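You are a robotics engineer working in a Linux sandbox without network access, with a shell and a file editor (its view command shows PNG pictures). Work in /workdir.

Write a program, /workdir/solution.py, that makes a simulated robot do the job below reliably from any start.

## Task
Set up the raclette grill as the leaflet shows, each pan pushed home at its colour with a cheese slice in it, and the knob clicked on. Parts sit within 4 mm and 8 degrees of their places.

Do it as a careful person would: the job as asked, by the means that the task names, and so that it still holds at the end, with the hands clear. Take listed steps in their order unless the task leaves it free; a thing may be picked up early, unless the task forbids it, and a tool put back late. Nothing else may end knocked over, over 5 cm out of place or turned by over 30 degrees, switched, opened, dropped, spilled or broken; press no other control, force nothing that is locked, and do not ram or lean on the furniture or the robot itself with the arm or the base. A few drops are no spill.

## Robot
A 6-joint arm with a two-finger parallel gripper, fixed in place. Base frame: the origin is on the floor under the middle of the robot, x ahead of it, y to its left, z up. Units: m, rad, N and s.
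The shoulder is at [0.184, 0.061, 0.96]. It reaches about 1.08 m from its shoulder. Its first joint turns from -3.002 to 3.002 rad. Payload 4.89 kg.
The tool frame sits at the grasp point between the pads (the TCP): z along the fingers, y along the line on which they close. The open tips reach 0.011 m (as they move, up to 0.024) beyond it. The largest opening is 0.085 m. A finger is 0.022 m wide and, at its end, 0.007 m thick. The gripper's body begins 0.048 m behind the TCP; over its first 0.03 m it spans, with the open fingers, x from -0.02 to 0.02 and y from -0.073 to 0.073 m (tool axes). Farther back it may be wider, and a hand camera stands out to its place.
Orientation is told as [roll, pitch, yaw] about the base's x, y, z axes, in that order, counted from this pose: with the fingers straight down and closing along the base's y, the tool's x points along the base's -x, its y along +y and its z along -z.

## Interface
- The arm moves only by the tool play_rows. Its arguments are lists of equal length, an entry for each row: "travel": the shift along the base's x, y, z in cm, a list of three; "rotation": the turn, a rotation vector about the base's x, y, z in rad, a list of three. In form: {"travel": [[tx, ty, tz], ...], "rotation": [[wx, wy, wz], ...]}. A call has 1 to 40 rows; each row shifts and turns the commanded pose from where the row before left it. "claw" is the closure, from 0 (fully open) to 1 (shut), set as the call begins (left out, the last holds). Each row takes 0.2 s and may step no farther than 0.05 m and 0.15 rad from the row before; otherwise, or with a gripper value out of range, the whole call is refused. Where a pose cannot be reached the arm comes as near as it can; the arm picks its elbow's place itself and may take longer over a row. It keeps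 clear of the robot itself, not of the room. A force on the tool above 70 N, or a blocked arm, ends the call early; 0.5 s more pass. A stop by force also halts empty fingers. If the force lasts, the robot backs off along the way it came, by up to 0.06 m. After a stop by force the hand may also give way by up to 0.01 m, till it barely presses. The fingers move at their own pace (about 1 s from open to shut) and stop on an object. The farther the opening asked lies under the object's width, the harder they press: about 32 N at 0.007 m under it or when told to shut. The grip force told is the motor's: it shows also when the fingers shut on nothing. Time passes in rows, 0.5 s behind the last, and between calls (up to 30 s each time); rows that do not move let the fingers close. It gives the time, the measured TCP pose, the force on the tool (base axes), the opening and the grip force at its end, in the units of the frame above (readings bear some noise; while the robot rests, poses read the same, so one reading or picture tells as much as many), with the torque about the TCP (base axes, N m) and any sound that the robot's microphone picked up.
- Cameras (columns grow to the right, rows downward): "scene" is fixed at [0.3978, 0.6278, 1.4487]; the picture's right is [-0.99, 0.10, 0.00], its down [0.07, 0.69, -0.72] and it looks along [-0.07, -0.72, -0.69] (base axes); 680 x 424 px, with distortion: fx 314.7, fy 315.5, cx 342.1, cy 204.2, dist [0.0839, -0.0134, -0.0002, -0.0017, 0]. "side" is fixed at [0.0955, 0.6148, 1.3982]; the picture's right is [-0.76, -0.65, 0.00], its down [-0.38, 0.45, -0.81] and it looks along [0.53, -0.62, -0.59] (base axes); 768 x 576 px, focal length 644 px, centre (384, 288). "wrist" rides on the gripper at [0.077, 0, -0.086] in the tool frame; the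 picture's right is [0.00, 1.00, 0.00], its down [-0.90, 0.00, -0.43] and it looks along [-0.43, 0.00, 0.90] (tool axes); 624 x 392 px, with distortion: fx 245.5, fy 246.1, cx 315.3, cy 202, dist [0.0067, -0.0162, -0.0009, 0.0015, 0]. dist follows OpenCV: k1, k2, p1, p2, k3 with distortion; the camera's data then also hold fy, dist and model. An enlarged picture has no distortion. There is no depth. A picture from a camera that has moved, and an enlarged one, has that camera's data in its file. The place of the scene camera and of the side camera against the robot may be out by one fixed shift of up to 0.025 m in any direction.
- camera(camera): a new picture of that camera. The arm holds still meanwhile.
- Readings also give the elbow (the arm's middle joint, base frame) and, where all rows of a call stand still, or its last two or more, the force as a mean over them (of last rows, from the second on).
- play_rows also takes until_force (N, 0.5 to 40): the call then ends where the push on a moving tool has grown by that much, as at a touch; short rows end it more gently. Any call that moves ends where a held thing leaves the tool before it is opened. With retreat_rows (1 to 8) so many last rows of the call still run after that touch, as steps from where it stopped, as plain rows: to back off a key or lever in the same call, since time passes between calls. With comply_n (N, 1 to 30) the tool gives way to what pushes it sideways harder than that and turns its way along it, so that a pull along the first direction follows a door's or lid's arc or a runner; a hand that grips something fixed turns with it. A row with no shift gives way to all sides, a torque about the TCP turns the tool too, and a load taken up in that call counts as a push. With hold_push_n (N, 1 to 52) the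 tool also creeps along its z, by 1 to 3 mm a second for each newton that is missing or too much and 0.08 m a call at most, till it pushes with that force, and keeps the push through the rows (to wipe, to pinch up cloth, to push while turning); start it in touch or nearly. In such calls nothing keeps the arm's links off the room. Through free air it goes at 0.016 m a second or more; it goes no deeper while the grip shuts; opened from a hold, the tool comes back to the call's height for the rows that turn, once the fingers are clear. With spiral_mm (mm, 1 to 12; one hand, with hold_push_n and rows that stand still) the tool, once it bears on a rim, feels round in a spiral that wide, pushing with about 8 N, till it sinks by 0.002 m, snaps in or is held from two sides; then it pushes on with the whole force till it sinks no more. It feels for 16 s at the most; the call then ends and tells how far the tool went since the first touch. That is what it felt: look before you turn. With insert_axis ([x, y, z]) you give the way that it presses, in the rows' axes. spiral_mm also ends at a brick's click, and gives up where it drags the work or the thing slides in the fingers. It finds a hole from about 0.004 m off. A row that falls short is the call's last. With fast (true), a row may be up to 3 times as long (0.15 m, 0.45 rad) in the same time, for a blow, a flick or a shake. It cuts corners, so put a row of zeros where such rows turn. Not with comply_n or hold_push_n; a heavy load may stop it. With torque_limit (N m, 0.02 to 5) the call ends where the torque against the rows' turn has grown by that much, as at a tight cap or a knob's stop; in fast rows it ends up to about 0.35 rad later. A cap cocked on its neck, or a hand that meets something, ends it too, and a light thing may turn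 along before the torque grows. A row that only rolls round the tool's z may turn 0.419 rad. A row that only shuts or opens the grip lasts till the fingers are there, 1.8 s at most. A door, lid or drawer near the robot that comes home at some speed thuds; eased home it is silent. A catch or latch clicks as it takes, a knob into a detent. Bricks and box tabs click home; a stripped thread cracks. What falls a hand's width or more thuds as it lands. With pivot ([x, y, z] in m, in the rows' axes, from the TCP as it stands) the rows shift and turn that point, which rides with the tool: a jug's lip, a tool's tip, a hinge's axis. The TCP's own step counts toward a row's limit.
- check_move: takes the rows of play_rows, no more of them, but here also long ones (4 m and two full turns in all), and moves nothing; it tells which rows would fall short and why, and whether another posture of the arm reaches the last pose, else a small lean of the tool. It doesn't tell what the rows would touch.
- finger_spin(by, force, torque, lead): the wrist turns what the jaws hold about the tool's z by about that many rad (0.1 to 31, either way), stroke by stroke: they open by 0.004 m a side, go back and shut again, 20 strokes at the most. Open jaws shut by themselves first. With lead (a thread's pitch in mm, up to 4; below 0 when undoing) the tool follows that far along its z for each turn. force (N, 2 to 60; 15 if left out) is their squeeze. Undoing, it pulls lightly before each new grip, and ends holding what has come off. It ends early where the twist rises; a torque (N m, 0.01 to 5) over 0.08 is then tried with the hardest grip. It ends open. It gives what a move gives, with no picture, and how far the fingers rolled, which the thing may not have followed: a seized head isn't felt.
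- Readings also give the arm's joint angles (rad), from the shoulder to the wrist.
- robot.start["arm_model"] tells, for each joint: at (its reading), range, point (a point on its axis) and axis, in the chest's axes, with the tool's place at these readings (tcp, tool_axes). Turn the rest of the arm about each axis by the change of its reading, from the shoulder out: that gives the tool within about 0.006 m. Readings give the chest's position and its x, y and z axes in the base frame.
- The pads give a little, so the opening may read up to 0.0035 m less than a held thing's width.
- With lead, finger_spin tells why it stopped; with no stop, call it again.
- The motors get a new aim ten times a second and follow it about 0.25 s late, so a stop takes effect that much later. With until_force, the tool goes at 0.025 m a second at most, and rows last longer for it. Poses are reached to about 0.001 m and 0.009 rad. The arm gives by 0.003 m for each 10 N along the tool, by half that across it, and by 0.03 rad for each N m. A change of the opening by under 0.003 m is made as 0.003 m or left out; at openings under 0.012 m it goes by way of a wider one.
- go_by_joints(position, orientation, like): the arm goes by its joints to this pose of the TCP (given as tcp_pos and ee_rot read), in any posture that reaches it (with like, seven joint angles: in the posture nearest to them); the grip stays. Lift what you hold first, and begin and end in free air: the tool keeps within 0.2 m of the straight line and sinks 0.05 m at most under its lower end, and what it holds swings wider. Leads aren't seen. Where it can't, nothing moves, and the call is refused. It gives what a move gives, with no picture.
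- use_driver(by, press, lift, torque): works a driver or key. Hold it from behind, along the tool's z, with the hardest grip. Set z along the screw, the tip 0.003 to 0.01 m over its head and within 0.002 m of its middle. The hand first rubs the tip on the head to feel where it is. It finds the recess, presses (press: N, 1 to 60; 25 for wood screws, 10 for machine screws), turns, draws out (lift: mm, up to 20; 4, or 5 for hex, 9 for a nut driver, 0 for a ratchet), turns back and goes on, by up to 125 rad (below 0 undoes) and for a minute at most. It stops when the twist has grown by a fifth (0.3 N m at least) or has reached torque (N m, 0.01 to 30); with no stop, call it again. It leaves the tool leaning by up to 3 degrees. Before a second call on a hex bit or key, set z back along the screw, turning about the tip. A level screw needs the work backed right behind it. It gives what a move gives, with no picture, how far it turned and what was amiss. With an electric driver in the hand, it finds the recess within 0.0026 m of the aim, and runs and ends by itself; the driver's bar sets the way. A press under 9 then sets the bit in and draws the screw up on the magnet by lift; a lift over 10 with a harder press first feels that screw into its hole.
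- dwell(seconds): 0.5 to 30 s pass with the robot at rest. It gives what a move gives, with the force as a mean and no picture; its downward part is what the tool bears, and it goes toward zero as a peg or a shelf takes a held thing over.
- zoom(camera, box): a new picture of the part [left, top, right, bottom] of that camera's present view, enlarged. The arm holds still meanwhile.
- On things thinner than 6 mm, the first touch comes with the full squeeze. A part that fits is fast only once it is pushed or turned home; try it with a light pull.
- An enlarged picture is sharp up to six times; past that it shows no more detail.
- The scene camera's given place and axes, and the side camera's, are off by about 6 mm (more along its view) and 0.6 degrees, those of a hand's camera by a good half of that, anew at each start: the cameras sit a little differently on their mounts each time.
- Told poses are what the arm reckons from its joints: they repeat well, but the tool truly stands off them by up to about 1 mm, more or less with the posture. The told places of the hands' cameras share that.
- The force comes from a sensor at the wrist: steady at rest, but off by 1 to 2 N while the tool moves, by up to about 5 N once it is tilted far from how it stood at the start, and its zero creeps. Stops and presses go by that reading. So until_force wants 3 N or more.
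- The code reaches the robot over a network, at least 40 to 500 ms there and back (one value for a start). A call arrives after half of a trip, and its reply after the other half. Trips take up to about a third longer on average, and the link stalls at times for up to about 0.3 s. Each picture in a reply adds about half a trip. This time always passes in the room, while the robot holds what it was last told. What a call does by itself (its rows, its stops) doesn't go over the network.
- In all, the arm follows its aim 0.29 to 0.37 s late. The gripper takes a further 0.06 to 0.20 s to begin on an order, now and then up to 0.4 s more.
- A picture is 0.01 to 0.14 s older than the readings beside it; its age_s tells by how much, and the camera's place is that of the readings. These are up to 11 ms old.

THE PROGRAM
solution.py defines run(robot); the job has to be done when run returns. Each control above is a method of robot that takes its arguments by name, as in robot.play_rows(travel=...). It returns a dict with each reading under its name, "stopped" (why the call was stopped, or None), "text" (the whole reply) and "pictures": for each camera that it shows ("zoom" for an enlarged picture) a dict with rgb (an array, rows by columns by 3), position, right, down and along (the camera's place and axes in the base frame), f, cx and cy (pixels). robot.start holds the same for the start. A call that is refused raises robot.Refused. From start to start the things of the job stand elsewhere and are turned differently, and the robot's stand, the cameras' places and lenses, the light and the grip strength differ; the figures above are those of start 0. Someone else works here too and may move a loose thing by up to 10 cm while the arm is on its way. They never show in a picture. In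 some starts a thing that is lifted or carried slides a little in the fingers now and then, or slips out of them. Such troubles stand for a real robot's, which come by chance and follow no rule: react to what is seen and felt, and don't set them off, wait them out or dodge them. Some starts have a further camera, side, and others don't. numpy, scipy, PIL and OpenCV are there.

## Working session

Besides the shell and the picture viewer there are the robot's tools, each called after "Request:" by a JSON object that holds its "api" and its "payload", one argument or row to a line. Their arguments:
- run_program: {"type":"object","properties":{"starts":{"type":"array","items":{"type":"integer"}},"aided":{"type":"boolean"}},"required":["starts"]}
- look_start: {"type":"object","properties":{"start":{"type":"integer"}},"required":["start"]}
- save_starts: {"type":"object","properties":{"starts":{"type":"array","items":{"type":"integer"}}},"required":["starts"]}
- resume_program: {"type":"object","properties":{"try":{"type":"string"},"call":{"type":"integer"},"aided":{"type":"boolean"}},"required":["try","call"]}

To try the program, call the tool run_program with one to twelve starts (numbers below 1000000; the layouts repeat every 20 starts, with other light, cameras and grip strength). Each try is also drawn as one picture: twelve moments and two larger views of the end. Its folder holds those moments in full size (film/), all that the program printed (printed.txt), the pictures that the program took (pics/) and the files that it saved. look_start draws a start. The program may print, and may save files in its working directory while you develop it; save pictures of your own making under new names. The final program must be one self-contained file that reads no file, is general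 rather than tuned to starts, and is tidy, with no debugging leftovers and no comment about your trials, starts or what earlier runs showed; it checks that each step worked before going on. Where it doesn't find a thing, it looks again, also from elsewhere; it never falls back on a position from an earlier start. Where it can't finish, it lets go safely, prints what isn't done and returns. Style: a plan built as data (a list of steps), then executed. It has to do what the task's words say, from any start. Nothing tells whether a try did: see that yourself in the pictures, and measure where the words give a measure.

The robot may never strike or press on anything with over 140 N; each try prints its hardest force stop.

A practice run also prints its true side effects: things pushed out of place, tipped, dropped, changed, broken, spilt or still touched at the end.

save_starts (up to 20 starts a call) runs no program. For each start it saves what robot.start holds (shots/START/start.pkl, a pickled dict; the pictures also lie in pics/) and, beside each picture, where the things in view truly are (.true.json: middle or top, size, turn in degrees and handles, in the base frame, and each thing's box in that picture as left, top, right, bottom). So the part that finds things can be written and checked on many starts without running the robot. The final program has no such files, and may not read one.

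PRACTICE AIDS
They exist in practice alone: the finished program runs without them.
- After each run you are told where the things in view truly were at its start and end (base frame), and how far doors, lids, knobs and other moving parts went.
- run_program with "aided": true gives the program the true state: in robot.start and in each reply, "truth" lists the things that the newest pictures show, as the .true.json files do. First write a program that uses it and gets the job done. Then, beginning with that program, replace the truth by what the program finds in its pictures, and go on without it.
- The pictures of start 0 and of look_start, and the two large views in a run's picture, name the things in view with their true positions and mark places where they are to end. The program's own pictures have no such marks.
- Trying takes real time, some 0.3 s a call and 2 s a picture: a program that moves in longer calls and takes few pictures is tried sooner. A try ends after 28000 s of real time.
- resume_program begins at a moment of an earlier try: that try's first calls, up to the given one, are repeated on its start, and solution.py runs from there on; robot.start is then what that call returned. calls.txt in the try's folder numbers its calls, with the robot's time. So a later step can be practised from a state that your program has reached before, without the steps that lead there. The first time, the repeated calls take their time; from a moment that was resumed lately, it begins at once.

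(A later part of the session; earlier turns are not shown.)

```bash
cd /workdir; ls; wc -l src/*.py dev/*.py; cat src/10_geometry.py src/20_shapes.py
```

```text
dev
pics
runs
shots
solution.py
src
start0
tools_view.py
v
   134 src/10_geometry.py
    83 src/20_shapes.py
   267 src/30_vision.py
   119 src/40_arm.py
   138 src/50_kinds.py
   266 src/60_scene.py
   241 src/70_job.py
    35 dev/ba.py
    57 dev/base.py
    24 dev/col.py
    81 dev/dims.py
    36 dev/geo.py
    87 dev/hooks.py
    59 dev/labels.py
    16 dev/m1.py
    18 dev/m2.py
    12 dev/m3.py
    17 dev/mont.py
    34 dev/off.py
    21 dev/palette.py
    19 dev/rect.py
   143 dev/rough.py
    84 dev/rough_lib.py
    13 dev/summ.py
    39 dev/t.py
    19 dev/v.py
    30 dev/x.py
     9 dev/x2.py
    13 dev/x3.py
  2114 total
"""Sets up the raclette grill as its leaflet shows.

Every part is found by fitting its outline in pictures of the wrist camera, looked at again in
the fingers, eased into its place under a force guard, and checked there by picture.
Lengths are in mm and angles in degrees; a pose is a 4 x 4 matrix.
"""
import copy
import itertools
from contextlib import suppress
from dataclasses import dataclass
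from functools import lru_cache

import cv2
import numpy as np
from scipy.spatial import ConvexHull
from scipy.spatial.transform import Rotation

inv = np.linalg.inv
norm = np.linalg.norm


# ---------------------------------------------------------------- poses and solids

def shift(x=0.0, y=0.0, z=0.0):
    pose = np.eye(4)
    pose[:3, 3] = x, y, z
    return pose


def turn(x=0.0, y=0.0, z=0.0):
    """The turn by the rotation vector (x, y, z)."""
    pose = np.eye(4)
    pose[:3, :3] = Rotation.from_rotvec([x, y, z], degrees=True).as_matrix()
    return pose


def turn_of(pose):
    return Rotation.from_matrix(pose[:3, :3]).as_rotvec(degrees=True)


def spot(pose):
    return pose[:3, 3]


def moved(pose, points):
    return np.asarray(points, float) @ pose[:3, :3].T + pose[:3, 3]


def heading(pose):
    return np.degrees(np.arctan2(pose[1, 0], pose[0, 0]))


def slant(direction):
    """The angle between a unit vector and straight up."""
    return np.degrees(np.arccos(np.clip(direction[2], -1, 1)))


class Solid:
    """A convex piece of one colour (None: it only hides and obstructs)."""

    def __init__(self, colour, points):
        hull = ConvexHull(points)
        self.colour = colour
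        self.points = hull.points[hull.vertices]
        self.planes = np.unique(hull.equations.round(5), axis=0)
        self.middle = (self.points.min(0) + self.points.max(0)) / 2
        self.radius = norm(self.points - self.middle, axis=1).max()

    def at(self, pose):
        solid = copy.copy(self)
        solid.points, solid.middle = moved(pose, self.points), moved(pose, self.middle)
        solid.planes = self.planes @ inv(pose)
        return solid

    def distance(self, points):
        """A lower bound of each point's distance, negative inside."""
        return (points @ self.planes[:, :3].T + self.planes[:, 3]).max(axis=1)

    def gap(self, other):
        """A lower bound of the gap to another solid, negative where they overlap."""
        return max((b.points @ a.planes[:, :3].T + a.planes[:, 3]).min(axis=0).max()
                   for a, b in ((self, other), (other, self)))

    def hides(self, eye, points, margin, beyond=1.0):
        """Whether the sight lines from eye to points pass through the solid grown by margin."""
        start = self.planes[:, :3] @ eye + self.planes[:, 3] - margin
        rate = (points - eye) @ self.planes[:, :3].T
        crossing = -start / np.where(rate == 0, 1e-9, rate)
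        enter = np.where(rate < 0, crossing, 0).max(axis=1)
        leave = np.where(rate >= 0, crossing, beyond).min(axis=1)
        return enter < leave


class Hollow(Solid):
    """The outside of a vessel: it has an outline, but hides nothing by itself."""

    def hides(self, eye, points, margin, beyond=1.0):
        return np.zeros(len(points), bool)


def block(colour, xs, ys, zs, corner=0.0, edge=0.0):
    """A box whose upright corners and whose level edges are rounded by these radii."""
    corner = max(corner, edge)
    arc = np.radians(np.linspace(0, 90, 7 if corner > 8 else 3))
    points = []
    for lean in np.radians([0, 45, 90] if edge else [0]):
        reach, rise = corner - edge * (1 - np.cos(lean)), edge * (1 - np.sin(lean))
        for i, j, z in itertools.product((0, 1), (0, 1), (zs[0] + rise, zs[1] - rise)):
            points += [(xs[i] + (2 * i - 1) * (reach * np.cos(a) - corner),
                        ys[j] + (2 * j - 1) * (reach * np.sin(a) - corner), z) for a in arc]
    return Solid(colour, np.array(points))


def lathed(*profile):
    """Points on circles about the z axis, one for each (radius, z)."""
    return np.array([(radius * np.cos(a), radius * np.sin(a), z)
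                     for a in np.radians(range(0, 360, 12)) for radius, z in profile])


def about(middle, size):
    return middle - size / 2, middle + size / 2


def clear(body, poses, obstacles, margin):
    """Whether the body keeps the margin from all obstacles at each of the poses."""
    middles, radii = np.array([o.middle for o in obstacles]), np.array([o.radius for o in obstacles])
    for pose, solid in itertools.product(poses, body):
        solid = solid.at(pose)
        near = np.flatnonzero(norm(middles - solid.middle, axis=1) < radii + solid.radius + margin)
        if any(solid.gap(obstacles[i]) < margin for i in near):
            return False
    return True


# ---------------------------------------------------------------- the kit and the hand
# Each part's frame lies under its middle. The grill's x points to its knob, its y to its back.

LANES = (-103.5, -34.5, 34.5, 103.5)
SLOTS = [(-155, y) for y in (40.5, 13.5, -13.5, -40.5)]
SHAFT = (155, -14.8)
PAN_COLOURS = ("red", "yellow", "green", "blue")
BOWL = 35.3

GRILL = [
    block("orange", (138, 172), (-56, 56), (4, 79), edge=2),
    block("orange", (-172, -138), (-56, 56), (4, 79)),
    block(None, (-138, 138), (-56, 56), (4, 20)),
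    block(None, (-138, 138), (-56, -44), (66, 77)),
    block(None, (-138, 138), (44, 56), (66, 77)),
    block(None, (-138, 138), (33, 56), (20, 36)),
    block(None, (-138, 138), about(-15.5, 6), (57, 63)),
    block(None, (-138, 138), about(15.5, 6), (57, 63)),
    block(None, (-1.5, 1.5), (-53, 53), (70, 77)),
    block("line", about(SHAFT[0], 5.5), about(SHAFT[1], 5.5), (79, 88)),
    *[block("line", about(x, 10.3), about(y, 24), (79, 79.1)) for x, y in SLOTS],
]


def pan(colour):
    return [block(colour, about(0, 16.3), (-67, -6.2), (5, 18), edge=2.7),
            Hollow("grey", block(None, about(0, 63.4), about(BOWL, 63.4), (0, 12.3), corner=6, edge=3).points),
            block(None, (-6.5, 6.5), (-7, 4), (8, 12)),
            *[block(None, about(side, 1), about(BOWL, 54), (3, 11.3)) for side in (-30, 30)],
            *[block(None, about(0, 54), about(BOWL + side, 1), (3, 11.3)) for side in (-30, 30)]]


PLATE = [block("grey", (-67, 67), (-52, 52), (0, 4.1)),
         block("black", (-22, 22), about(45, 12), (4.1, 28), edge=2)]
RIBBED = PLATE + [block("line", about(14 * i, 3), (-46, 33), (4.1, 5.3)) for i in range(-4, 5)]
PANCAKE = PLATE + [Hollow("line", lathed((radius, 4.4), (radius, 4.5)) + (x, -6.1, 0))
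                   for x in (-32.1, 32.1) for radius in (26.5, 28.9)]
SLICE = [block("cream", (-25, 25), (-25, 25), (0, 8), edge=1.4)]
KNOB = [Solid("grey", lathed((13.2, 0), (13.7, 4), (13.7, 17.5), (12.2, 20)))]
SCRAPER = [block("cream", about(0, 12.1), about(0, 7.3), (57, 112), edge=2.2),
           Solid("cream", [(i * x, j * y, z) for i in (-1, 1) for j in (-1, 1)
                           for x, y, z in ((10.2, 1.5, 0), (10.2, 2.5, 14), (10.2, 2.5, 48), (5.5, 2.5, 59.5))])]
TRAY = [block("tray", about(0, 331), about(0, 246), (7, 14), corner=20),
        block(None, about(0, 331), about(0, 246), (0, 6))]
TRAY_RIMS = [block(None, about(side * 161, 9), about(0, 246), (0, 14)) for side in (-1, 1)] + [
    block(None, about(0, 331), about(side * 118.5, 9), (0, 14)) for side in (-1, 1)]
SLICE_HOLDER = [block(None, (-21, 21), (-25, -13), about(4, 22))]
SCRAPER_HOLDER = [block(None, (-15, 15), (-8, 8), (0, 24))]
ROOM = [block(None, (-800, 800), (-260, 600), (-40, 0)),  # the table, and where the leaflet leans
        Solid(None, [(x, y, z) for x in (-215, 215) for y, z in ((160, 0), (260, 320), (450, 0), (450, 320))])]


def fingertip(opening):
    """How far the fingertips reach beyond the tool frame."""
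    return np.sqrt(57.15 ** 2 - (opening / 2 - 6) ** 2) - 32.7


def pads(opening):
    """The two finger pads in the tool frame."""
    tip = fingertip(opening)
    flat = [block("line", about(0, 21.2), (tip - 37.5, tip), about(side * (opening / 2 + 3.7), 7.25), corner=3)
            for side in (-1, 1)]
    return [Solid("line", solid.points[:, [0, 2, 1]]) for solid in flat]


@lru_cache(maxsize=64)
def fingers(opening):
    """Bounds of the two fingers and their links in the tool frame."""
    tip, half = fingertip(opening), opening / 2

    def piece(side, *sections):
        return Solid(None, [(x, side * y, z) for z, width, ys in sections for x in (-width, width) for y in ys])

    return [solid for side in (-1, 1) for solid in (
        piece(side, (tip, 9, (half, half + 7)), (tip - 7, 11, (half, half + 13)), (tip - 38, 13.5, (half, half + 16))),
        piece(side, (tip - 30, 13.5, (half + 3, half + 14)), (tip - 44, 13.5, (half, half + 31)),
              (-45, 20, (half / 2, half / 5 + 64)), (-100, 20, (0, 66))))]


HAND = [block(None, (-38, 38), (-38, 38), (-240, -85), corner=20), block(None, (-55, -33), (-25, 25), (-130, -83))]
CAMERA = [block(None, (64, 95), (-25, 25), (-125, -82))]
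```

```bash
cd /workdir; cat src/30_vision.py src/40_arm.py
```

```text
# ---------------------------------------------------------------- seeing

SHADES = {  # how each material looks, from deep shade to glare
    "grey": "100e0d 2a2828 45403e 525053 918c88 c8c4c0 f0f0f0",
    "tray": "271a12 4a3223 523320 9a623d a87650 917664 be8c5a cc9c70",
    "table": "2d3c48 3d5b72 5b8094 83adc2 b4e0f8",
    "orange": "5c2317 722714 962e13 d35023 e5662a db6037 f98b3a fcae4b e08e64 fea770 febe9a",
    "red": "bb1d18 cd2721 df342b d74139 ef766c",
    "yellow": "cfa422 f5df36 eddb43 fcf868 fdfb85",
    "green": "213b17 378836 459844 4e964d 7bc275",
    "blue": "141f3c 1f3a7f 366dcd 5070b5 94b0e0",
    "cream": "664e25 8e623a a67c4e ad8837 b8904c d4ac6d dbc067 e5d07e e6ca91 f4ea9b f5e8b7 f9f7ba fbf8dc",
}
LOOKALIKES = {"yellow": "cream", "orange": "red"}


def colour_tables():
    """For each material, how likely it is at each colour of a 64 x 64 x 64 cube."""
    def tint(rgb):
        r, g, b = np.log(np.float32(rgb) + 12).T
        glare = np.clip((np.max(rgb, axis=1) - 215) / 40, 0, 1)
        return np.stack([r - g, g - b, (r + g + b) / 15 + 0.2 * glare], axis=1)

    cube = tint(np.indices((64, 64, 64)).reshape(3, -1).T * 4 + 2)
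    likeness = {}
    for name, shades in SHADES.items():
        tints = tint([list(bytes.fromhex(shade)) for shade in shades.split()])
        gaps = [norm(cube - one, axis=1) / (0.06 + 0.08 * norm(one[:2])) for one in tints]
        likeness[name] = (1 + np.min(gaps, axis=0) ** 2 / 4) ** -4
    total = sum(likeness.values()) + 1e-4
    likeness["cream"] += likeness["yellow"]
    return {name: np.float32(value / total).reshape(64, 64, 64) for name, value in likeness.items()}


COLOURS = colour_tables()


def sample(image, pixels):
    count = pixels.size // 2
    rows = np.resize(np.float32(pixels), (count // 256 + 1, 256, 2))
    values = cv2.remap(image, rows, None, cv2.INTER_LINEAR, borderMode=cv2.BORDER_REPLICATE)
    return values.reshape((-1,) + image.shape[2:])[:count].reshape(pixels.shape[:-1] + image.shape[2:])


def camera_pose(picture):
    pose = shift(*1000 * np.array(picture["position"]))
    pose[:3, :3] = Rotation.from_matrix(np.array([picture[k] for k in ("right", "down", "along")]).T).as_matrix()
    return pose


class View:
    """One undistorted picture of the wrist camera, and the hand as it stood."""

    def __init__(self, picture, tool, opening, mount):
        self.told, self.mount, self.tool, self.opening = camera_pose(picture), mount, tool, opening
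        self.focal, self.centre = picture["f"], np.array([picture["cx"], picture["cy"]])
        self.rgb = cv2.GaussianBlur(np.float32(picture["rgb"]), (0, 0), 0.8)
        self.size = np.array(self.rgb.shape[1::-1])
        self.hand = (HAND + fingers(round(opening)), tool)
        self.maps = {}

    @property
    def camera(self):
        return self.told @ self.mount

    def project(self, points):
        local = moved(inv(self.camera), points)
        return self.centre + self.focal * local[..., :2] / np.maximum(local[..., 2:], 1)

    def frames(self, pixels, margin=3):
        return ((pixels > margin) & (pixels < self.size - 1 - margin)).all(axis=-1)

    def map(self, colour):
        """Each pixel's likeness to a colour; "line" is an edge between any two colours."""
        if colour not in self.maps:
            if colour == "line":
                self.maps[colour] = np.zeros(self.rgb.shape[:2], np.float32)
            elif colour == "black":
                self.maps[colour] = self.map("grey") * np.exp(-self.rgb.mean(axis=2) / 90)
            else:
                r, g, b = np.moveaxis(np.uint8(self.rgb) // 4, 2, 0)
                self.maps[colour] = COLOURS[colour][r, g, b]
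        return self.maps[colour]

    def blank(self, shape, pose):
        """Takes a known thing's colours out of the picture, lest it be found again as another."""
        for solid in shape:
            corners = moved(pose, solid.points)
            if solid.colour in SHADES and moved(inv(self.camera), corners)[:, 2].min() > 10:
                ring = cv2.convexHull(np.int32(self.project(corners)))
                for colour in (solid.colour, LOOKALIKES.get(solid.colour, solid.colour)):
                    cv2.fillConvexPoly(self.map(colour), ring, 0)


def outline(view, shape, pose, screens=(), spacing=6.0):
    """Points on the unhidden outline of each solid: (colour, points, outward directions)."""
    eye = spot(view.camera)
    pieces = []
    for solid in shape:
        if solid.colour:
            corners = moved(pose, solid.points)
            pixels = view.project(corners)
            ring = cv2.convexHull(np.float32(pixels), returnPoints=False)[:, 0]
            ring = np.append(ring, ring[0])
            way = np.r_[0, np.cumsum(norm(np.diff(pixels[ring], axis=0), axis=1))]
            stops = np.linspace(0, way[-1], int(np.clip(way[-1] / spacing, 8, 250)), endpoint=False)
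            side = np.searchsorted(way, stops, side="right") - 1
            run = corners[ring[side + 1]] - corners[ring[side]]
            points = corners[ring[side]] + run * ((stops - way[side]) / np.diff(way)[side])[:, None]
            outward = np.cross(run, points - eye)
            pieces.append((solid, points, outward / norm(outward, axis=1)[:, None]))
    owners = np.concatenate([[shape.index(solid)] * len(points) for solid, points, _ in pieces])
    colours = np.array([shape[owner].colour for owner in owners])
    points, outward = (np.vstack([piece[k] for piece in pieces]) for k in (1, 2))
    seen = np.ones(len(points), bool)
    for solids, place in [(shape, pose), *screens]:
        own = solids is shape and place is pose
        local_eye, local = moved(inv(place), eye), moved(inv(place), points + 0.6 * outward)
        rays = (local - local_eye) / norm(local - local_eye, axis=1)[:, None]
        for index, solid in enumerate(solids):
            near = norm(np.cross(rays, solid.middle - local_eye), axis=1) < solid.radius + 2
            near &= seen & ~(own & (owners == index))
            if near.any():
                blends = (colours[near] == solid.colour) & (solid.colour != "line")
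                seen[near] = ~solid.hides(local_eye, local[near], -0.2 if own else 1.0,
                                          np.where(blends, 1.1, 1.0)[:, None])
    return colours[seen], points[seen], outward[seen]


@dataclass
class Edges:
    """What a picture shows along an outline."""
    points: np.ndarray
    outward: np.ndarray
    gap: np.ndarray       # from the outline outward to the edge found
    trust: np.ndarray     # 0 to 1: how sharp that edge is, and how well its colours suit
    fill: np.ndarray      # 0 to 1: how far the solid's colour reaches up to the outline and no farther, if it has one
    noise: np.ndarray

    def weights(self, reach):
        return self.trust / (1 + (self.gap / np.maximum(self.noise, reach / 4)) ** 2) / self.noise ** 2

    def support(self):
        edge = np.minimum(self.trust * 2.5, 1) * np.exp(-(self.gap / self.noise) ** 2 / 8)
        return np.nanmean([edge, self.fill], axis=0)


def find_edges(view, shape, pose, reach, screens=()):
    """The likeliest edge within reach of each point of the outline."""
    colours, points, outward = outline(view, shape, pose, screens)
    framed = view.frames(view.project(points))
    colours, points, outward = colours[framed], points[framed], outward[framed]
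    if not len(points):
        return Edges(points, outward, *np.zeros((4, 0)))
    across = view.project(points + outward) - view.project(points)
    pixel = 1 / norm(across, axis=1)
    side = int(np.clip(0.8 / np.median(pixel), 2, 5))
    span = int(reach / np.median(pixel)) + 2 + side
    steps = np.arange(-span, span + 1)
    path = view.project(points)[:, None] + (across * pixel[:, None])[:, None] * steps[:, None]
    rgb = sample(view.rgb, path)
    around, change = cv2.blur(rgb, (2 * side + 3, 1)) + 15, np.gradient(rgb, axis=1)
    level = around.mean(axis=2)
    shading = change.mean(axis=2) / level
    slope = np.hypot(shading, 1.5 * norm(change - around * shading[..., None], axis=2) / level)
    sharp = slope / (slope + 0.018)
    suits, fill = np.full(slope.shape, 0.5), np.full(len(points), np.nan)
    for colour in set(colours) - {"line"}:
        likeness = sample(view.map(colour), path[colours == colour])
        drop = np.roll(likeness, side, axis=1) - np.roll(likeness, -side, axis=1)
        suits[colours == colour] = np.clip(0.1 * np.roll(likeness, side, axis=1) + drop, 0.02, 1)
        inner, outer = likeness[:, span - side - 1], likeness[:, span + side + 2]
        fill[colours == colour] = inner * (1 - 0.8 * outer)
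    peak = (slope >= np.roll(slope, 1, axis=1)) & (slope > np.roll(slope, -1, axis=1))
    trust = sharp ** 2 * suits * peak * (abs(steps) <= span - side)
    best = np.argmax(trust * np.exp(-(steps / (span - side)) ** 2), axis=1).clip(1, 2 * span - 1)
    rows = np.arange(len(points))
    before, top, after = (slope[rows, best + k] for k in (-1, 0, 1))
    fine = np.clip((after - before) / (2 * (2 * top - before - after) + 1e-6), -0.5, 0.5)
    gap, trust, noise = (steps[best] + fine) * pixel, trust[rows, best], np.hypot(0.25, 0.5 * pixel)
    return Edges(points, outward, gap, trust, fill, noise)


def levers(edges, frame):
    """How each edge point moves outward with a shift and a turn of frame."""
    outward = edges.outward @ frame[:3, :3]
    return np.c_[outward, np.radians(np.cross(moved(inv(frame), edges.points), outward))]


def twist(amounts):
    return shift(*amounts[:3]) @ turn(*amounts[3:])


FINE = (1, 1, 1)  # how far from the outline edges are sought, round by round
REACHES = (5, 4, 3, 2, 1.5, 1, 1)
INDEPENDENT = 0.1  # neighbouring outline points err alike, so each counts for less


def fit(views, shape, pose, spread, frame=None, screens=(), reaches=REACHES, credit=0):
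    """Refines a pose, which may be out by spread along and about the axes of frame.

    Gives the pose and the share of its outline that the pictures bear out; credit is a number
    of further outline points that are taken on trust.
    """
    bold = [solid for solid in shape if solid.colour != "line"]
    frame = shift(*spot(pose)) if frame is None else frame
    relative, amounts = inv(frame) @ pose, np.zeros(6)
    stiffness = np.diag(1 / np.maximum(spread, 1e-3) ** 2)
    for reach in reaches:
        normal, pull = stiffness.copy(), -stiffness @ amounts
        for view in views:
            edges = find_edges(view, bold if reach > 1 else shape, pose, reach, [view.hand, *screens])
            rows = levers(edges, frame @ shift(*amounts[:3]))
            weighted = rows.T * edges.weights(reach) * INDEPENDENT
            normal, pull = normal + weighted @ rows, pull + weighted @ edges.gap
        amounts = amounts + np.linalg.solve(normal, pull)
        pose = frame @ twist(amounts) @ relative
    support = np.concatenate([find_edges(view, shape, pose, 1, [view.hand, *screens]).support() for view in views])
    return pose, (support.sum() + credit) / (len(support) + credit + 5)


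def calibrate(views, grill):
    """Finds how the camera truly sits on the hand, together with the grill's pose."""
    start, amounts = grill, np.zeros(12)
    stiffness = np.diag(1 / np.array([20, 20, 20, 0.01, 0.01, 5] + [3] * 3 + [0.5] * 3) ** 2)
    for reach in (8, 8, 6) + REACHES:
        normal, pull = stiffness.copy(), -stiffness @ amounts
        for view in views:
            for shape, pose, screens in ((GRILL, grill, [view.hand]), (pads(view.opening), view.tool, [])):
                edges = find_edges(view, shape, pose, reach, screens)
                rows = np.c_[levers(edges, grill) * (shape is GRILL), -levers(edges, view.camera)]
                weighted = rows.T * edges.weights(reach) * INDEPENDENT
                normal, pull = normal + weighted @ rows, pull + weighted @ edges.gap
        amounts = amounts + np.linalg.solve(normal, pull)
        grill = start @ twist(amounts[:6])
        for view in views:
            view.mount = twist(amounts[6:])
    return views[0].mount, grill


def rough_poses(view, shape, rests, ground, grain):
    """Poses on the ground points, the likeliest first, at which the shape's colours fill its outline."""
    shape = [solid for solid in shape if solid.colour in (*SHADES, None)]
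    coloured = [solid for solid in shape if solid.colour]
    pixel = np.median(norm(ground - spot(view.camera), axis=1)) / view.focal
    maps = {solid.colour: cv2.GaussianBlur(view.map(solid.colour), (0, 0), 0.4 * grain / pixel) for solid in coloured}
    found = []
    for rest in rests:
        likely = ground
        for solid in coloured:
            pixels = view.project(likely + moved(rest, solid.middle))
            likely = likely[view.frames(pixels) & (sample(maps[solid.colour], pixels) > 0.2)]
        tiles = likely[:, :2] // (15 * grain) @ [1000, 1]
        for tile in np.unique(tiles):
            places = likely[tiles == tile]
            middle = places.mean(axis=0)
            colours, points, outward = outline(view, shape, shift(*middle) @ rest, (), 2 * grain / pixel)
            scores = np.zeros(len(places))
            for colour in set(colours):
                rim, step = points[colours == colour] - middle, 0.8 * grain * outward[colours == colour]
                inner, outer = (view.project(places[:, None] + rim + k * step) for k in (-1, 1))
                contrast = sample(maps[colour], inner) - sample(maps[colour], outer)
                scores += (contrast * view.frames(outer, 0)).sum(axis=1) / (len(colours) + 5)
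            found.append((scores.max(), shift(*places[scores.argmax()]) @ rest))
    return [pose for score, pose in sorted(found, key=lambda item: -item[0]) if score > 0.1]


# ---------------------------------------------------------------- the arm

DOWN = turn(y=180)  # the tool with its fingers straight down


class Trouble(Exception):
    """Something went otherwise than planned, and has to be looked at afresh."""


def wrist_middle(pose):
    """The tool's yaw at which the last joint is in the middle of its range."""
    x, y = spot(pose)[:2] - (60, 0)
    return np.degrees(np.arctan2(y, x) - np.arcsin(min(1, 133 / np.hypot(x, y))))


def bearing(pose):
    """A tool pose as position, yaw within the last joint's range, and lean about x and y."""
    z, w = Rotation.from_matrix((pose @ DOWN)[:3, :3]).as_quat()[2:]
    middle = wrist_middle(pose)
    yaw = middle + (np.degrees(2 * np.arctan2(z, w)) - middle + 180) % 360 - 180
    return np.r_[spot(pose), yaw, turn_of(turn(z=-yaw) @ pose @ DOWN)[:2]]


def stance(x, y, z, yaw, roll=0.0, pitch=0.0):
    return shift(x, y, z) @ turn(z=yaw) @ turn(roll, pitch) @ DOWN


def path(poses, stride, swing):
    """The poses after the first, with more between them so that no step exceeds stride or swing."""
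    steps = []
    for start, end in zip(map(bearing, poses), map(bearing, poses[1:])):
        count = int(max(norm((end - start)[:3]) / stride, norm((end - start)[3:]) / swing)) + 1
        steps += [stance(*between) for between in np.linspace(start, end, count + 1)[1:]]
    return steps


def rows(poses):
    pairs = list(zip(poses, poses[1:]))
    return dict(travel=[((spot(b) - spot(a)) / 10).tolist() for a, b in pairs],
                rotation=[np.radians(turn_of(b @ inv(a))).tolist() for a, b in pairs])


class Arm:
    def __init__(self, robot):
        self.robot, self.snaps, self.mount = robot, 0, np.eye(4)
        self.still_holds = lambda: False  # asked when the robot reports that a held thing has left
        self.read(robot.start)
        self.lens = (robot.start["pictures"] if "wrist" in robot.start["pictures"]
                     else robot.camera(camera="wrist")["pictures"])["wrist"]
        self.eye = inv(self.pose) @ camera_pose(self.lens)

    def read(self, reply):
        roll, pitch, yaw = np.degrees(reply["ee_rot"])
        self.pose = shift(*1000 * np.array(reply["tcp_pos"])) @ turn(z=yaw) @ turn(y=pitch) @ turn(x=roll) @ DOWN
        self.opening, self.burden = 1000 * reply["opening"], -reply["wrist_force"][2]
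        self.snaps += any("heard" in line and "snap" in line for line in reply["text"].splitlines())
        return reply["stopped"] or ""

    def body(self, opening=None):
        return HAND + CAMERA + fingers(round(self.opening if opening is None else opening))

    def reaches(self, poses):
        steps = [self.pose] + path([self.pose, *poses], 200, 45)
        try:
            return "every row is in reach" in self.robot.check_move(**rows(steps))["text"]
        except self.robot.Refused:
            return False

    def move(self, *poses, stride=40, guard=None):
        """Goes through the poses; tells whether it got there before the force grew by guard."""
        stops = [self.pose] + [pose for pose in poses for _ in range(2)]  # a still row keeps each corner sharp
        steps = [self.pose] + path(stops, stride, np.clip(stride / 4, 1, 7.5))
        options = {"until_force": guard} if guard else {}
        while len(steps) > 1:
            stopped = self.read(self.robot.play_rows(**rows(steps[:41]), **options))
            if not stopped:
                steps = steps[40:]
            elif "left the tool" in stopped:
                if not self.still_holds():
                    raise Trouble("it slipped out of the fingers")
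                nearest = np.argmin([norm(bearing(step) - bearing(self.pose)) for step in steps[:41]])
                steps = [self.pose] + path([self.pose, *steps[nearest + 1:]], stride, 7.5)
            elif guard:
                return False
            else:
                raise Trouble(stopped)
        if norm(spot(self.pose) - spot(poses[-1])) > 10:
            raise Trouble("the arm fell short")
        return True

    def grip(self, opening):
        if min(opening, self.opening) < 84:
            claw = float(np.clip(1 - opening / 85, 0, 1))
            self.read(self.robot.play_rows(travel=[[0, 0, 0]], rotation=[[0, 0, 0]], claw=claw))

    def click(self):
        """Presses what it holds down, feeling round for the seat, and tells whether it was heard to snap on."""
        before = self.snaps
        self.read(self.robot.play_rows(**rows([self.pose] * 6), hold_push_n=28, spiral_mm=4, insert_axis=[0, 0, -1]))
        return self.snaps > before

    def rest(self):
        self.read(self.robot.dwell(seconds=0.8))

    def view(self, points):
        """A picture from where the hand stands, enlarged to the points."""
        self.rest()
        local = moved(inv(self.pose @ self.eye @ self.mount), points)
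        size = np.array(self.lens["rgb"].shape[1::-1])
        pixels = self.lens["f"] * local[:, :2] / np.maximum(local[:, 2:], 1) + (self.lens["cx"], self.lens["cy"])
        low, high = pixels.min(axis=0).clip(0, size), pixels.max(axis=0).clip(0, size)
        half = size / 2 * np.clip(max((high - low) / size), 1 / 5, 1)
        middle = ((low + high) / 2).clip(half, size - half)
        box = np.int32(np.r_[middle - half, middle + half]).tolist()
        picture = self.robot.zoom(camera="wrist", box=box)["pictures"]["zoom"]
        self.pose = camera_pose(picture) @ inv(self.eye)
        return View(picture, self.pose, self.opening, self.mount)
```

```bash
cd /workdir; cat src/50_kinds.py src/60_scene.py
```

```text
# ---------------------------------------------------------------- how each kind of part is handled

SAME = np.eye(4)
ALLOWED = (3.6, 7)  # a little inside the 4 mm and 8 degrees that the task allows

# How far a pose may be out, along and about x, y and z.
STEADY = (1, 1, 0.02, 0.02, 0.02, 0.4)
NEARLY = (4, 4, 0.1, 0.02, 0.02, 1)
LEVEL = (8, 8, 0.5, 0.02, 0.02, 20)
SEATED = (3, 3, 2, 2, 2, 2.5)
TILTED = (8, 8, 8, 15, 15, 15)
SLID = [(2, 0.02, 2, 0.02, 3, 0.02), (4, 0.02, 5, 0.02, 10, 0.02)]  # between the pads, in the tool's axes


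def spun(pose, step, span=360):
    return [turn(z=angle) @ pose for angle in np.arange(0, span, step)]


@dataclass
class Grasp:
    """The fingertips' place in the part's frame, and the part's width between them."""
    tip: tuple
    spin: float
    lean: float
    width: float

    @property
    def tool(self):
        return stance(*self.tip, self.spin, 0, self.lean) @ shift(z=-fingertip(self.width))


@dataclass
class Leg:
    """A guarded stretch of the way in. A touch within slack of its end counts as getting there."""
    end: np.ndarray
    stride: float
    guard: float = 4
    slack: float = 1


@dataclass
class Kind:
    shape: list
    rests: list                # poses on level ground as it is laid out
    least_support: float
    strays: list = ()          # further poses on level ground, once it has fallen or been moved
    twins: list = (SAME,)      # turns that leave it looking the same
    grasps: list = ()          # the best first
    endings: list = (SAME,)    # poses against its seat at which it may be let go
    entry: tuple = (0, 0, 45)  # where it is lined up, from that ending
    way_in: list = ()
    tolerance: tuple = ALLOWED
    weight: float = 0.3
    lift: float = 30
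    draw: float = 0            # how far it has to be drawn back to come free of the grill
    squeeze: float = 85        # how far under its width the fingers are told to shut
    shows: bool = False        # whether the camera sees enough of it in the fingers
    clicks: bool = False
    holder: list = ()
    grain: float = 3           # the step in which it is searched for


def pan_kind(colour):
    """A pan is set down in the mouth of its lane and slid home between the pointed dividers."""
    return Kind(
        pan(colour), spun(SAME, 10), 0.45,
        grasps=[Grasp((0, y, 5), 90, lean, 16) for y in (-55, -35) for lean in (14, 0, -15)], entry=(0, -102, 20),
        way_in=[Leg(shift(0, -79, 20), 5), Leg(shift(0, -79, 0), 2, 3, 17), Leg(shift(0, -5, 1), 4, 6),
                Leg(shift(0, 1.2, 0.5), 1, 4, 5)],
        tolerance=(2.5, 3), weight=1.4, draw=100)


def plate_kind(shape, side):
    """A plate is set down on its outer back corner, slid against the two walls there, and levelled."""
    def tipped(x, y, z, outward, backward):
        corner = np.array([67 * side, 52, 0])
        return shift(x * side, y, z) @ shift(*corner) @ turn(-backward, outward * side) @ shift(*-corner)

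    return Kind(
        shape, spun(SAME, 10), 0.42,
        grasps=[Grasp((0, 45, 11), spin, lean, 12) for lean in (0, 15, -15) for spin in (0, 180)],
        way_in=[Leg(tipped(-3, -3, 12, 3.5, 4), 5), Leg(tipped(-3, -3, -1.5, 3.5, 4), 1.5, 3, 9),
                *[Leg(tipped(x, y, -0.7, outward, backward), 2, 12, 5) for x, y, outward, backward in (
                    (1.7, -3, 3.5, 4), (1.7, -3, 0, 4), (1.2, 1.7, 0, 4), (0.8, 1.2, 0, 0))]],
        tolerance=(3, 3), weight=2.7, grain=6)


ON_EDGE = shift(0, 4, 25) @ turn(x=90)
SLICE_KIND = Kind(
    SLICE, [turn(z=angle) @ ON_EDGE for angle in (75, 90, 105)], 0.5, strays=spun(SAME, 15, 90) + spun(ON_EDGE, 15, 180),
    twins=spun(SAME, 90) + spun(shift(z=8) @ turn(y=180), 90),
    grasps=[Grasp((0, 11, z), 90 * side, lean * side, 50) for z, lean in ((4, 60), (4.5, 25), (1.5, 0)) for side in (1, -1)],
    endings=spun(shift(0, -24.2, 1.5) @ turn(x=25) @ shift(0, 25, 0), 90), entry=(0, 0, 35),
    way_in=[Leg(shift(z=4), 5), Leg(SAME, 1.5, 3, 3)], squeeze=2.5, shows=True, holder=SLICE_HOLDER)
KNOB_KIND = Kind(
    KNOB, [SAME], 0.33, strays=spun(shift(0, 10, 14) @ turn(x=90), 20), twins=spun(SAME, 90),
    grasps=[Grasp((0, 0, 9), spin, 0, 27.5) for spin in (0, 45)], endings=spun(SAME, 90),
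    way_in=[Leg(shift(z=16), 5), Leg(shift(z=8), 1.5, 3, 8)], tolerance=(3.6, 90), clicks=True)
SCRAPER_KIND = Kind(
    SCRAPER, [turn(z=90)], 0.33, strays=spun(shift(0, 56, 3.6) @ turn(x=90), 6), twins=spun(SAME, 180),
    grasps=[Grasp((0, 0, 92), 0, 0, 7)] + [Grasp((0, -1.5, 92), 90, lean, 12) for lean in (-45, 45)],
    endings=spun(SAME, 180) + spun(shift(z=22), 180), entry=(0, 0, 55),
    way_in=[Leg(shift(z=7), 3), Leg(shift(z=-0.7), 1.5, 3, 8)], lift=45, shows=True, holder=SCRAPER_HOLDER)
GRILL_KIND = Kind(GRILL, [turn(z=angle) for angle in range(-130, -49, 5)], 0.35, grain=8)
TRAY_KIND = Kind(TRAY, [turn(z=angle) for angle in range(-25, 26, 5)], 0.4, grain=8)


class Part:
    """A thing whose pose is kept against what bears it: the hand, the grill, a pan, or else the room."""

    def __init__(self, name, kind):
        self.name, self.kind, self.base, self.local = name, kind, None, None
        self.doubtful, self.laid_out, self.searches = True, True, 0

    @property
    def known(self):
        return self.local is not None and (not isinstance(self.base, Part) or self.base.known)

    @property
    def pose(self):
        return self.local if self.base is None else self.base.pose @ self.local

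    @property
    def middle(self):
        points = np.vstack([solid.points for solid in self.kind.shape])
        return moved(self.pose, (points.min(axis=0) + points.max(axis=0)) / 2)

    def set(self, pose, base=None):
        self.base, self.local = base, pose if base is None else inv(base.pose) @ pose

    def rides(self, base):
        return self.base is base or isinstance(self.base, Part) and self.base.rides(base)

    def surround(self, margin):
        points = np.vstack([moved(self.pose, solid.points) for solid in self.kind.shape])
        return np.vstack([points + margin * step for step in np.r_[np.eye(3), -np.eye(3)]])


# ---------------------------------------------------------------- the table and what lies on it

TABLE_HEIGHT = 740  # roughly; the grill's pose gives it exactly
SAG = 20            # how far a carried part may sink in the fingers


def grid(middle, radius, grain):
    steps = np.arange(-radius, radius, grain)
    return np.stack(np.meshgrid(steps, steps, [0.0]), axis=-1).reshape(-1, 3) + middle


def patch(middle, depth, width):
    return middle + np.array(list(itertools.product((-depth, depth), (-width, width), (0, 50))))


def apart(shape, a, b):
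    """The farthest that a corner of the shape at one pose lies from those at the other."""
    corners = np.vstack([solid.points[::4] for solid in shape[:2]])
    every = np.vstack([solid.points for solid in shape[:2]])
    return norm(moved(a, corners)[:, None] - moved(b, every), axis=2).min(axis=1).max()


def distinct(shape, poses, gap, count):
    kept = []
    for pose in poses:
        if len(kept) < count and all(apart(shape, pose, other) > gap for other in kept):
            kept.append(pose)
    return kept


def at_height(pose, height):
    return shift(z=height - pose[2, 3]) @ pose


def solids(things):
    return [solid.at(pose) for shape, pose in things for solid in shape if solid.colour != "line"]


class Scene:
    def __init__(self, arm):
        self.arm, self.grill, self.table = arm, Part("grill", GRILL_KIND), None
        self.parts, self.trays, self.holders = [], [], []

    def known(self):
        return [part for part in [self.grill, *self.parts] if part.known]

    def riders(self, base):
        return [part for part in self.known() if part.rides(base)]

    def screens(self, part):
        return [(other.kind.shape, other.pose) for other in self.known() if other is not part] + self.holders

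    def obstacles(self, without=()):
        things = [(part.kind.shape, part.pose) for part in self.known() if part not in without]
        return solids(things + [(TRAY[1:] + TRAY_RIMS, tray) for tray in self.trays] + self.holders + [(ROOM, self.table)])

    def ground(self, points):
        """The points that are over the table, set on the table, a tray or the grill."""
        points = points.copy()
        points[:, 2] = self.table[2, 3]
        tops = [(tray, (160, 118), 6) for tray in self.trays] + [(self.grill.pose, (172, 56), 79)] * self.grill.known
        for pose, half, height in tops:
            points[(abs(moved(inv(pose), points)[:, :2]) < half).all(axis=1), 2] += height
        return points[(abs(moved(inv(self.table), points)[:, :2]) < (650, 260)).all(axis=1)]

    # ---- getting about

    def route(self, target):
        """The lowest way to the target that is clear of everything and within reach."""
        start, load = self.arm.pose, self.riders(self.arm)
        carried = solids([(part.kind.shape, inv(start) @ part.pose) for part in load])
        body, obstacles = self.arm.body() + carried, self.obstacles(load)
        if not clear(body, [target], obstacles, 2) or abs(bearing(target)[3] - wrist_middle(target)) > 165:
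            return None
        along = self.table[:3, 0]
        corner = shift(*along * (along @ (spot(start) - spot(target)))) @ target
        refusals = 0
        for height in min(start[2, 3], target[2, 3]) + np.arange(0, 330, 10 if load else 20):
            for between in [[], [at_height(corner, height)]][:1 + bool(load)]:
                way = [at_height(start, max(height, start[2, 3])), *between,
                       at_height(target, height if load else max(height, target[2, 3]))]
                steps = path(way, 15, 8)
                if (clear(carried, [shift(z=-SAG) @ step for step in steps], obstacles, 11)
                        and clear(body, steps, obstacles, 9) and clear(body, path([way[-1], target], 15, 8), obstacles, 2)):
                    if self.arm.reaches(way + [target]):
                        return way + [target]
                    refusals += 1
                    if refusals > 5 or not self.arm.reaches([target]):
                        return None
        return None

    def travel(self, *targets):
        """Goes to the first of the targets that it can get to."""
        way = next(filter(None, map(self.route, targets)), None)
        if way is None:
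            raise Trouble("there is no clear way")
        self.arm.move(*way, stride=25 if self.riders(self.arm) else 40)

    def look(self, points, distance, swing, pitch=-12):
        """Points the hand at the points, its camera swung aside from the robot's side, and takes a picture."""
        middle = (points.min(axis=0) + points.max(axis=0)) / 2
        yaw = np.degrees(np.arctan2(middle[1], middle[0]))
        self.travel(*[stance(*middle, yaw + swing * share, 0, lean) @ shift(z=-distance - more)
                      for more, share, lean in itertools.product((0, 60), (1, 0.5), (pitch, 0, 15, -35))])
        return self.arm.view(points)

    def overview(self, x, y, yaw):
        """A picture of the whole table from above (x, y), and the points on the table that it is to show."""
        self.arm.move(at_height(self.arm.pose, max(self.arm.pose[2, 3], TABLE_HEIGHT + 300)),
                      stance(x, y, TABLE_HEIGHT + 400, yaw, 0, 12))
        points = grid((x, y, TABLE_HEIGHT if self.table is None else self.table[2, 3]), 600, GRILL_KIND.grain)
        points = points[abs(points[:, 0] - x) < 250]
        return self.arm.view(points), points

    # ---- finding things

    def survey(self):
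        """Finds the grill, and calibrates the camera on it."""
        for vantage in ((560, 50, 0), (480, 200, 25), (480, -100, -25), (650, 50, 0)):
            view, points = self.overview(*vantage)
            for _, pose in self.candidates([view], self.grill, points, GRILL_KIND.rests)[:1]:
                self.grill.set(pose)
                self.table = pose
                views = [self.look(self.grill.surround(15), 150, swing, 0) for swing in (0, 55, -55)]
                self.arm.mount, self.table = calibrate(views, pose)
                self.grill.set(self.table)
                if self.refit(self.grill, views, STEADY):
                    self.grill.doubtful = self.grill.laid_out = False
                    return views
            self.grill.set(None)
            self.table, self.arm.mount = None, SAME
        raise Trouble("the grill is not to be seen")

    def take_stock(self):
        """Finds the trays at both sides of the grill, and on them the parts that still lie as laid out."""
        parts, sights = [part for part in self.parts if part.laid_out], []
        view, points = self.overview(*np.clip(spot(self.table)[:2], (500, -100), (650, 250)), 0)
        self.trays = []
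        for side in (-1, 1):
            beside = points[side * moved(inv(self.table), points)[:, 0] > 250]
            found = [tray for _, tray in self.candidates([view], Part("tray", TRAY_KIND), beside, TRAY_KIND.rests)[:1]]
            self.trays += found
            middle = spot(found[0]) if found else moved(self.table, (side * 335, 0, 0))
            sights.append((middle, [self.look(patch(middle, 150, 110), 200, side * swing) for swing in (-35, 35)]))
        self.holders = []
        for part in parts:
            part.set(None)
        for _, views in sights:
            self.blank_known(views)
        for part in parts:
            self.find_laid_out(part, sights)
        for kind in (SLICE_KIND, SCRAPER_KIND):  # like parts are used from the nearest on
            row = [part for part in parts if part.kind is kind]
            poses = sorted((part.pose for part in row if part.known), key=lambda pose: pose[0, 3])
            for part, pose in itertools.zip_longest(row, poses):
                part.set(pose)
        for part in parts:
            part.doubtful = not part.known

    def find_laid_out(self, part, sights):
        kind, found = part.kind, []
        for middle, views in sights:
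            ground = self.ground(grid(middle, 165, kind.grain))
            found += [(support, pose, views) for support, pose in self.candidates(
                views, part, ground[abs(ground[:, 1] - middle[1]) < 125], kind.rests, kind.holder)]
        if found:
            _, pose, views = max(found, key=lambda item: item[0])
            part.set(pose)
            if kind.holder:  # holders stand square on their tray, whose turn is the easier to see
                tray = min(self.trays, key=lambda tray: norm(spot(tray) - part.middle), default=pose)
                angle = (heading(tray) - heading(pose) + 45) % 90 - 45
                part.set(shift(*part.middle) @ turn(z=angle) @ shift(*-part.middle) @ pose)
                self.holders.append((kind.holder, part.pose))
                self.refit(part, views, NEARLY[:5] + (0.2,))
            for view in views:
                view.blank(kind.shape, part.pose)

    def blank_known(self, views):
        for view, part in itertools.product(views, self.known()):
            if not part.doubtful:
                view.blank(part.kind.shape, part.pose)

    def candidates(self, views, part, ground, rests, holder=()):
        """Where the pictures may show the part: (support, pose), the best first."""
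        shape, grain = [*part.kind.shape, *holder], part.kind.grain
        rough = [pose for view in views for pose in distinct(shape, rough_poses(view, shape, rests, ground, grain), 5 * grain, 4)]
        fits = [fit(views, shape, pose, LEVEL, screens=self.screens(part), reaches=(2 * grain, 1.5 * grain) + REACHES)
                for pose in distinct(shape, rough, grain, 8)]
        return sorted([(support, pose) for pose, support in fits if support > 0.7 * part.kind.least_support],
                      key=lambda item: -item[0])

    def refit(self, part, views, *spreads, frame=None, credit=0):
        """Corrects the part's pose if the pictures bear it out, and tells whether they do.

        The small correction is tried first; a larger one has to fit clearly better.
        """
        frame = shift(*part.middle) if frame is None else frame
        starts = [(spreads[0], np.zeros(6), FINE)]
        for spread in spreads:
            offsets = [side * step for step in np.diag(spread) if step.max() >= 3 for side in (1.5, -1.5)]
            starts += [(spread, offset, REACHES) for offset in [np.zeros(6), *offsets]]
        best, bar = None, part.kind.least_support
        for spread, offset, reaches in starts:
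            if bar < 0.85:
                start = frame @ twist(offset) @ inv(frame) @ part.pose
                pose, support = fit(views, part.kind.shape, start, spread, frame, self.screens(part), reaches, credit)
                if support > bar:
                    best, bar = pose, support + 0.05
        if best is not None:
            part.set(best, part.base)
        return best is not None

    def study(self, part, *spreads):
        """Looks closely from two sides at where the part should be, and tells whether it is there."""
        views = [self.look(part.surround(30), 110, swing) for swing in (-45, 45)]
        if part.base is not None and not self.refit(part.base, views, STEADY, credit=20):
            part.base.doubtful = True
        part.doubtful = not self.refit(part, views, *spreads)
        for rider in self.parts:
            if rider.base is part and rider.doubtful and not part.doubtful:
                rider.doubtful = not self.refit(rider, views, SEATED, credit=10)
        return not part.doubtful

    def search(self, part):
        """Looks for a lost part round its last place, and then all over the table."""
        kind = part.kind
        places = [moved(self.table, (x, y, 0)) for x in (-540, -335, -110, 110, 335, 540) for y in (-110, 60)]
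        if part.known:
            last = np.r_[part.middle[:2], self.table[2, 3]]
            places = [last] + sorted(places, key=lambda place: norm(place - last))
        for middle in places * (part.searches < 2):
            part.set(None)
            with suppress(Trouble):
                views = [self.look(patch(middle, 130, 130), 180, swing) for swing in (-35, 35)]
                self.blank_known(views)
                ground = self.ground(grid(middle, 150, kind.grain))
                for _, pose in self.candidates(views, part, ground, [*kind.rests, *kind.strays])[:2]:
                    part.set(pose)
                    if self.study(part, LEVEL, TILTED):
                        return
        part.set(None)
        part.searches += 1
        raise Trouble(f"the {part.name} is not to be seen")

    def locate(self, part):
        """Makes sure of where the part is."""
        if part.doubtful:
            self.arm.grip(85)
            spreads = (SEATED, TILTED) if part.base else (NEARLY, LEVEL, TILTED)
            if not (part.known and self.study(part, *spreads)) and part.laid_out:
                self.take_stock()
            if part.doubtful:
                part.laid_out = False
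                self.search(part)

    def inspect(self):
        """Looks the grill over, and doubts each part on it that does not show where it was left."""
        self.arm.grip(85)
        views = [self.look(self.grill.surround(50), 180, swing, 0) for swing in (-45, 45)]
        self.grill.doubtful = not self.refit(self.grill, views, STEADY)
        for part in self.parts:
            if part.base is self.grill:
                _, support = fit(views, part.kind.shape, part.pose, STEADY, None, self.screens(part), FINE, credit=5)
                part.doubtful |= support < part.kind.least_support
```

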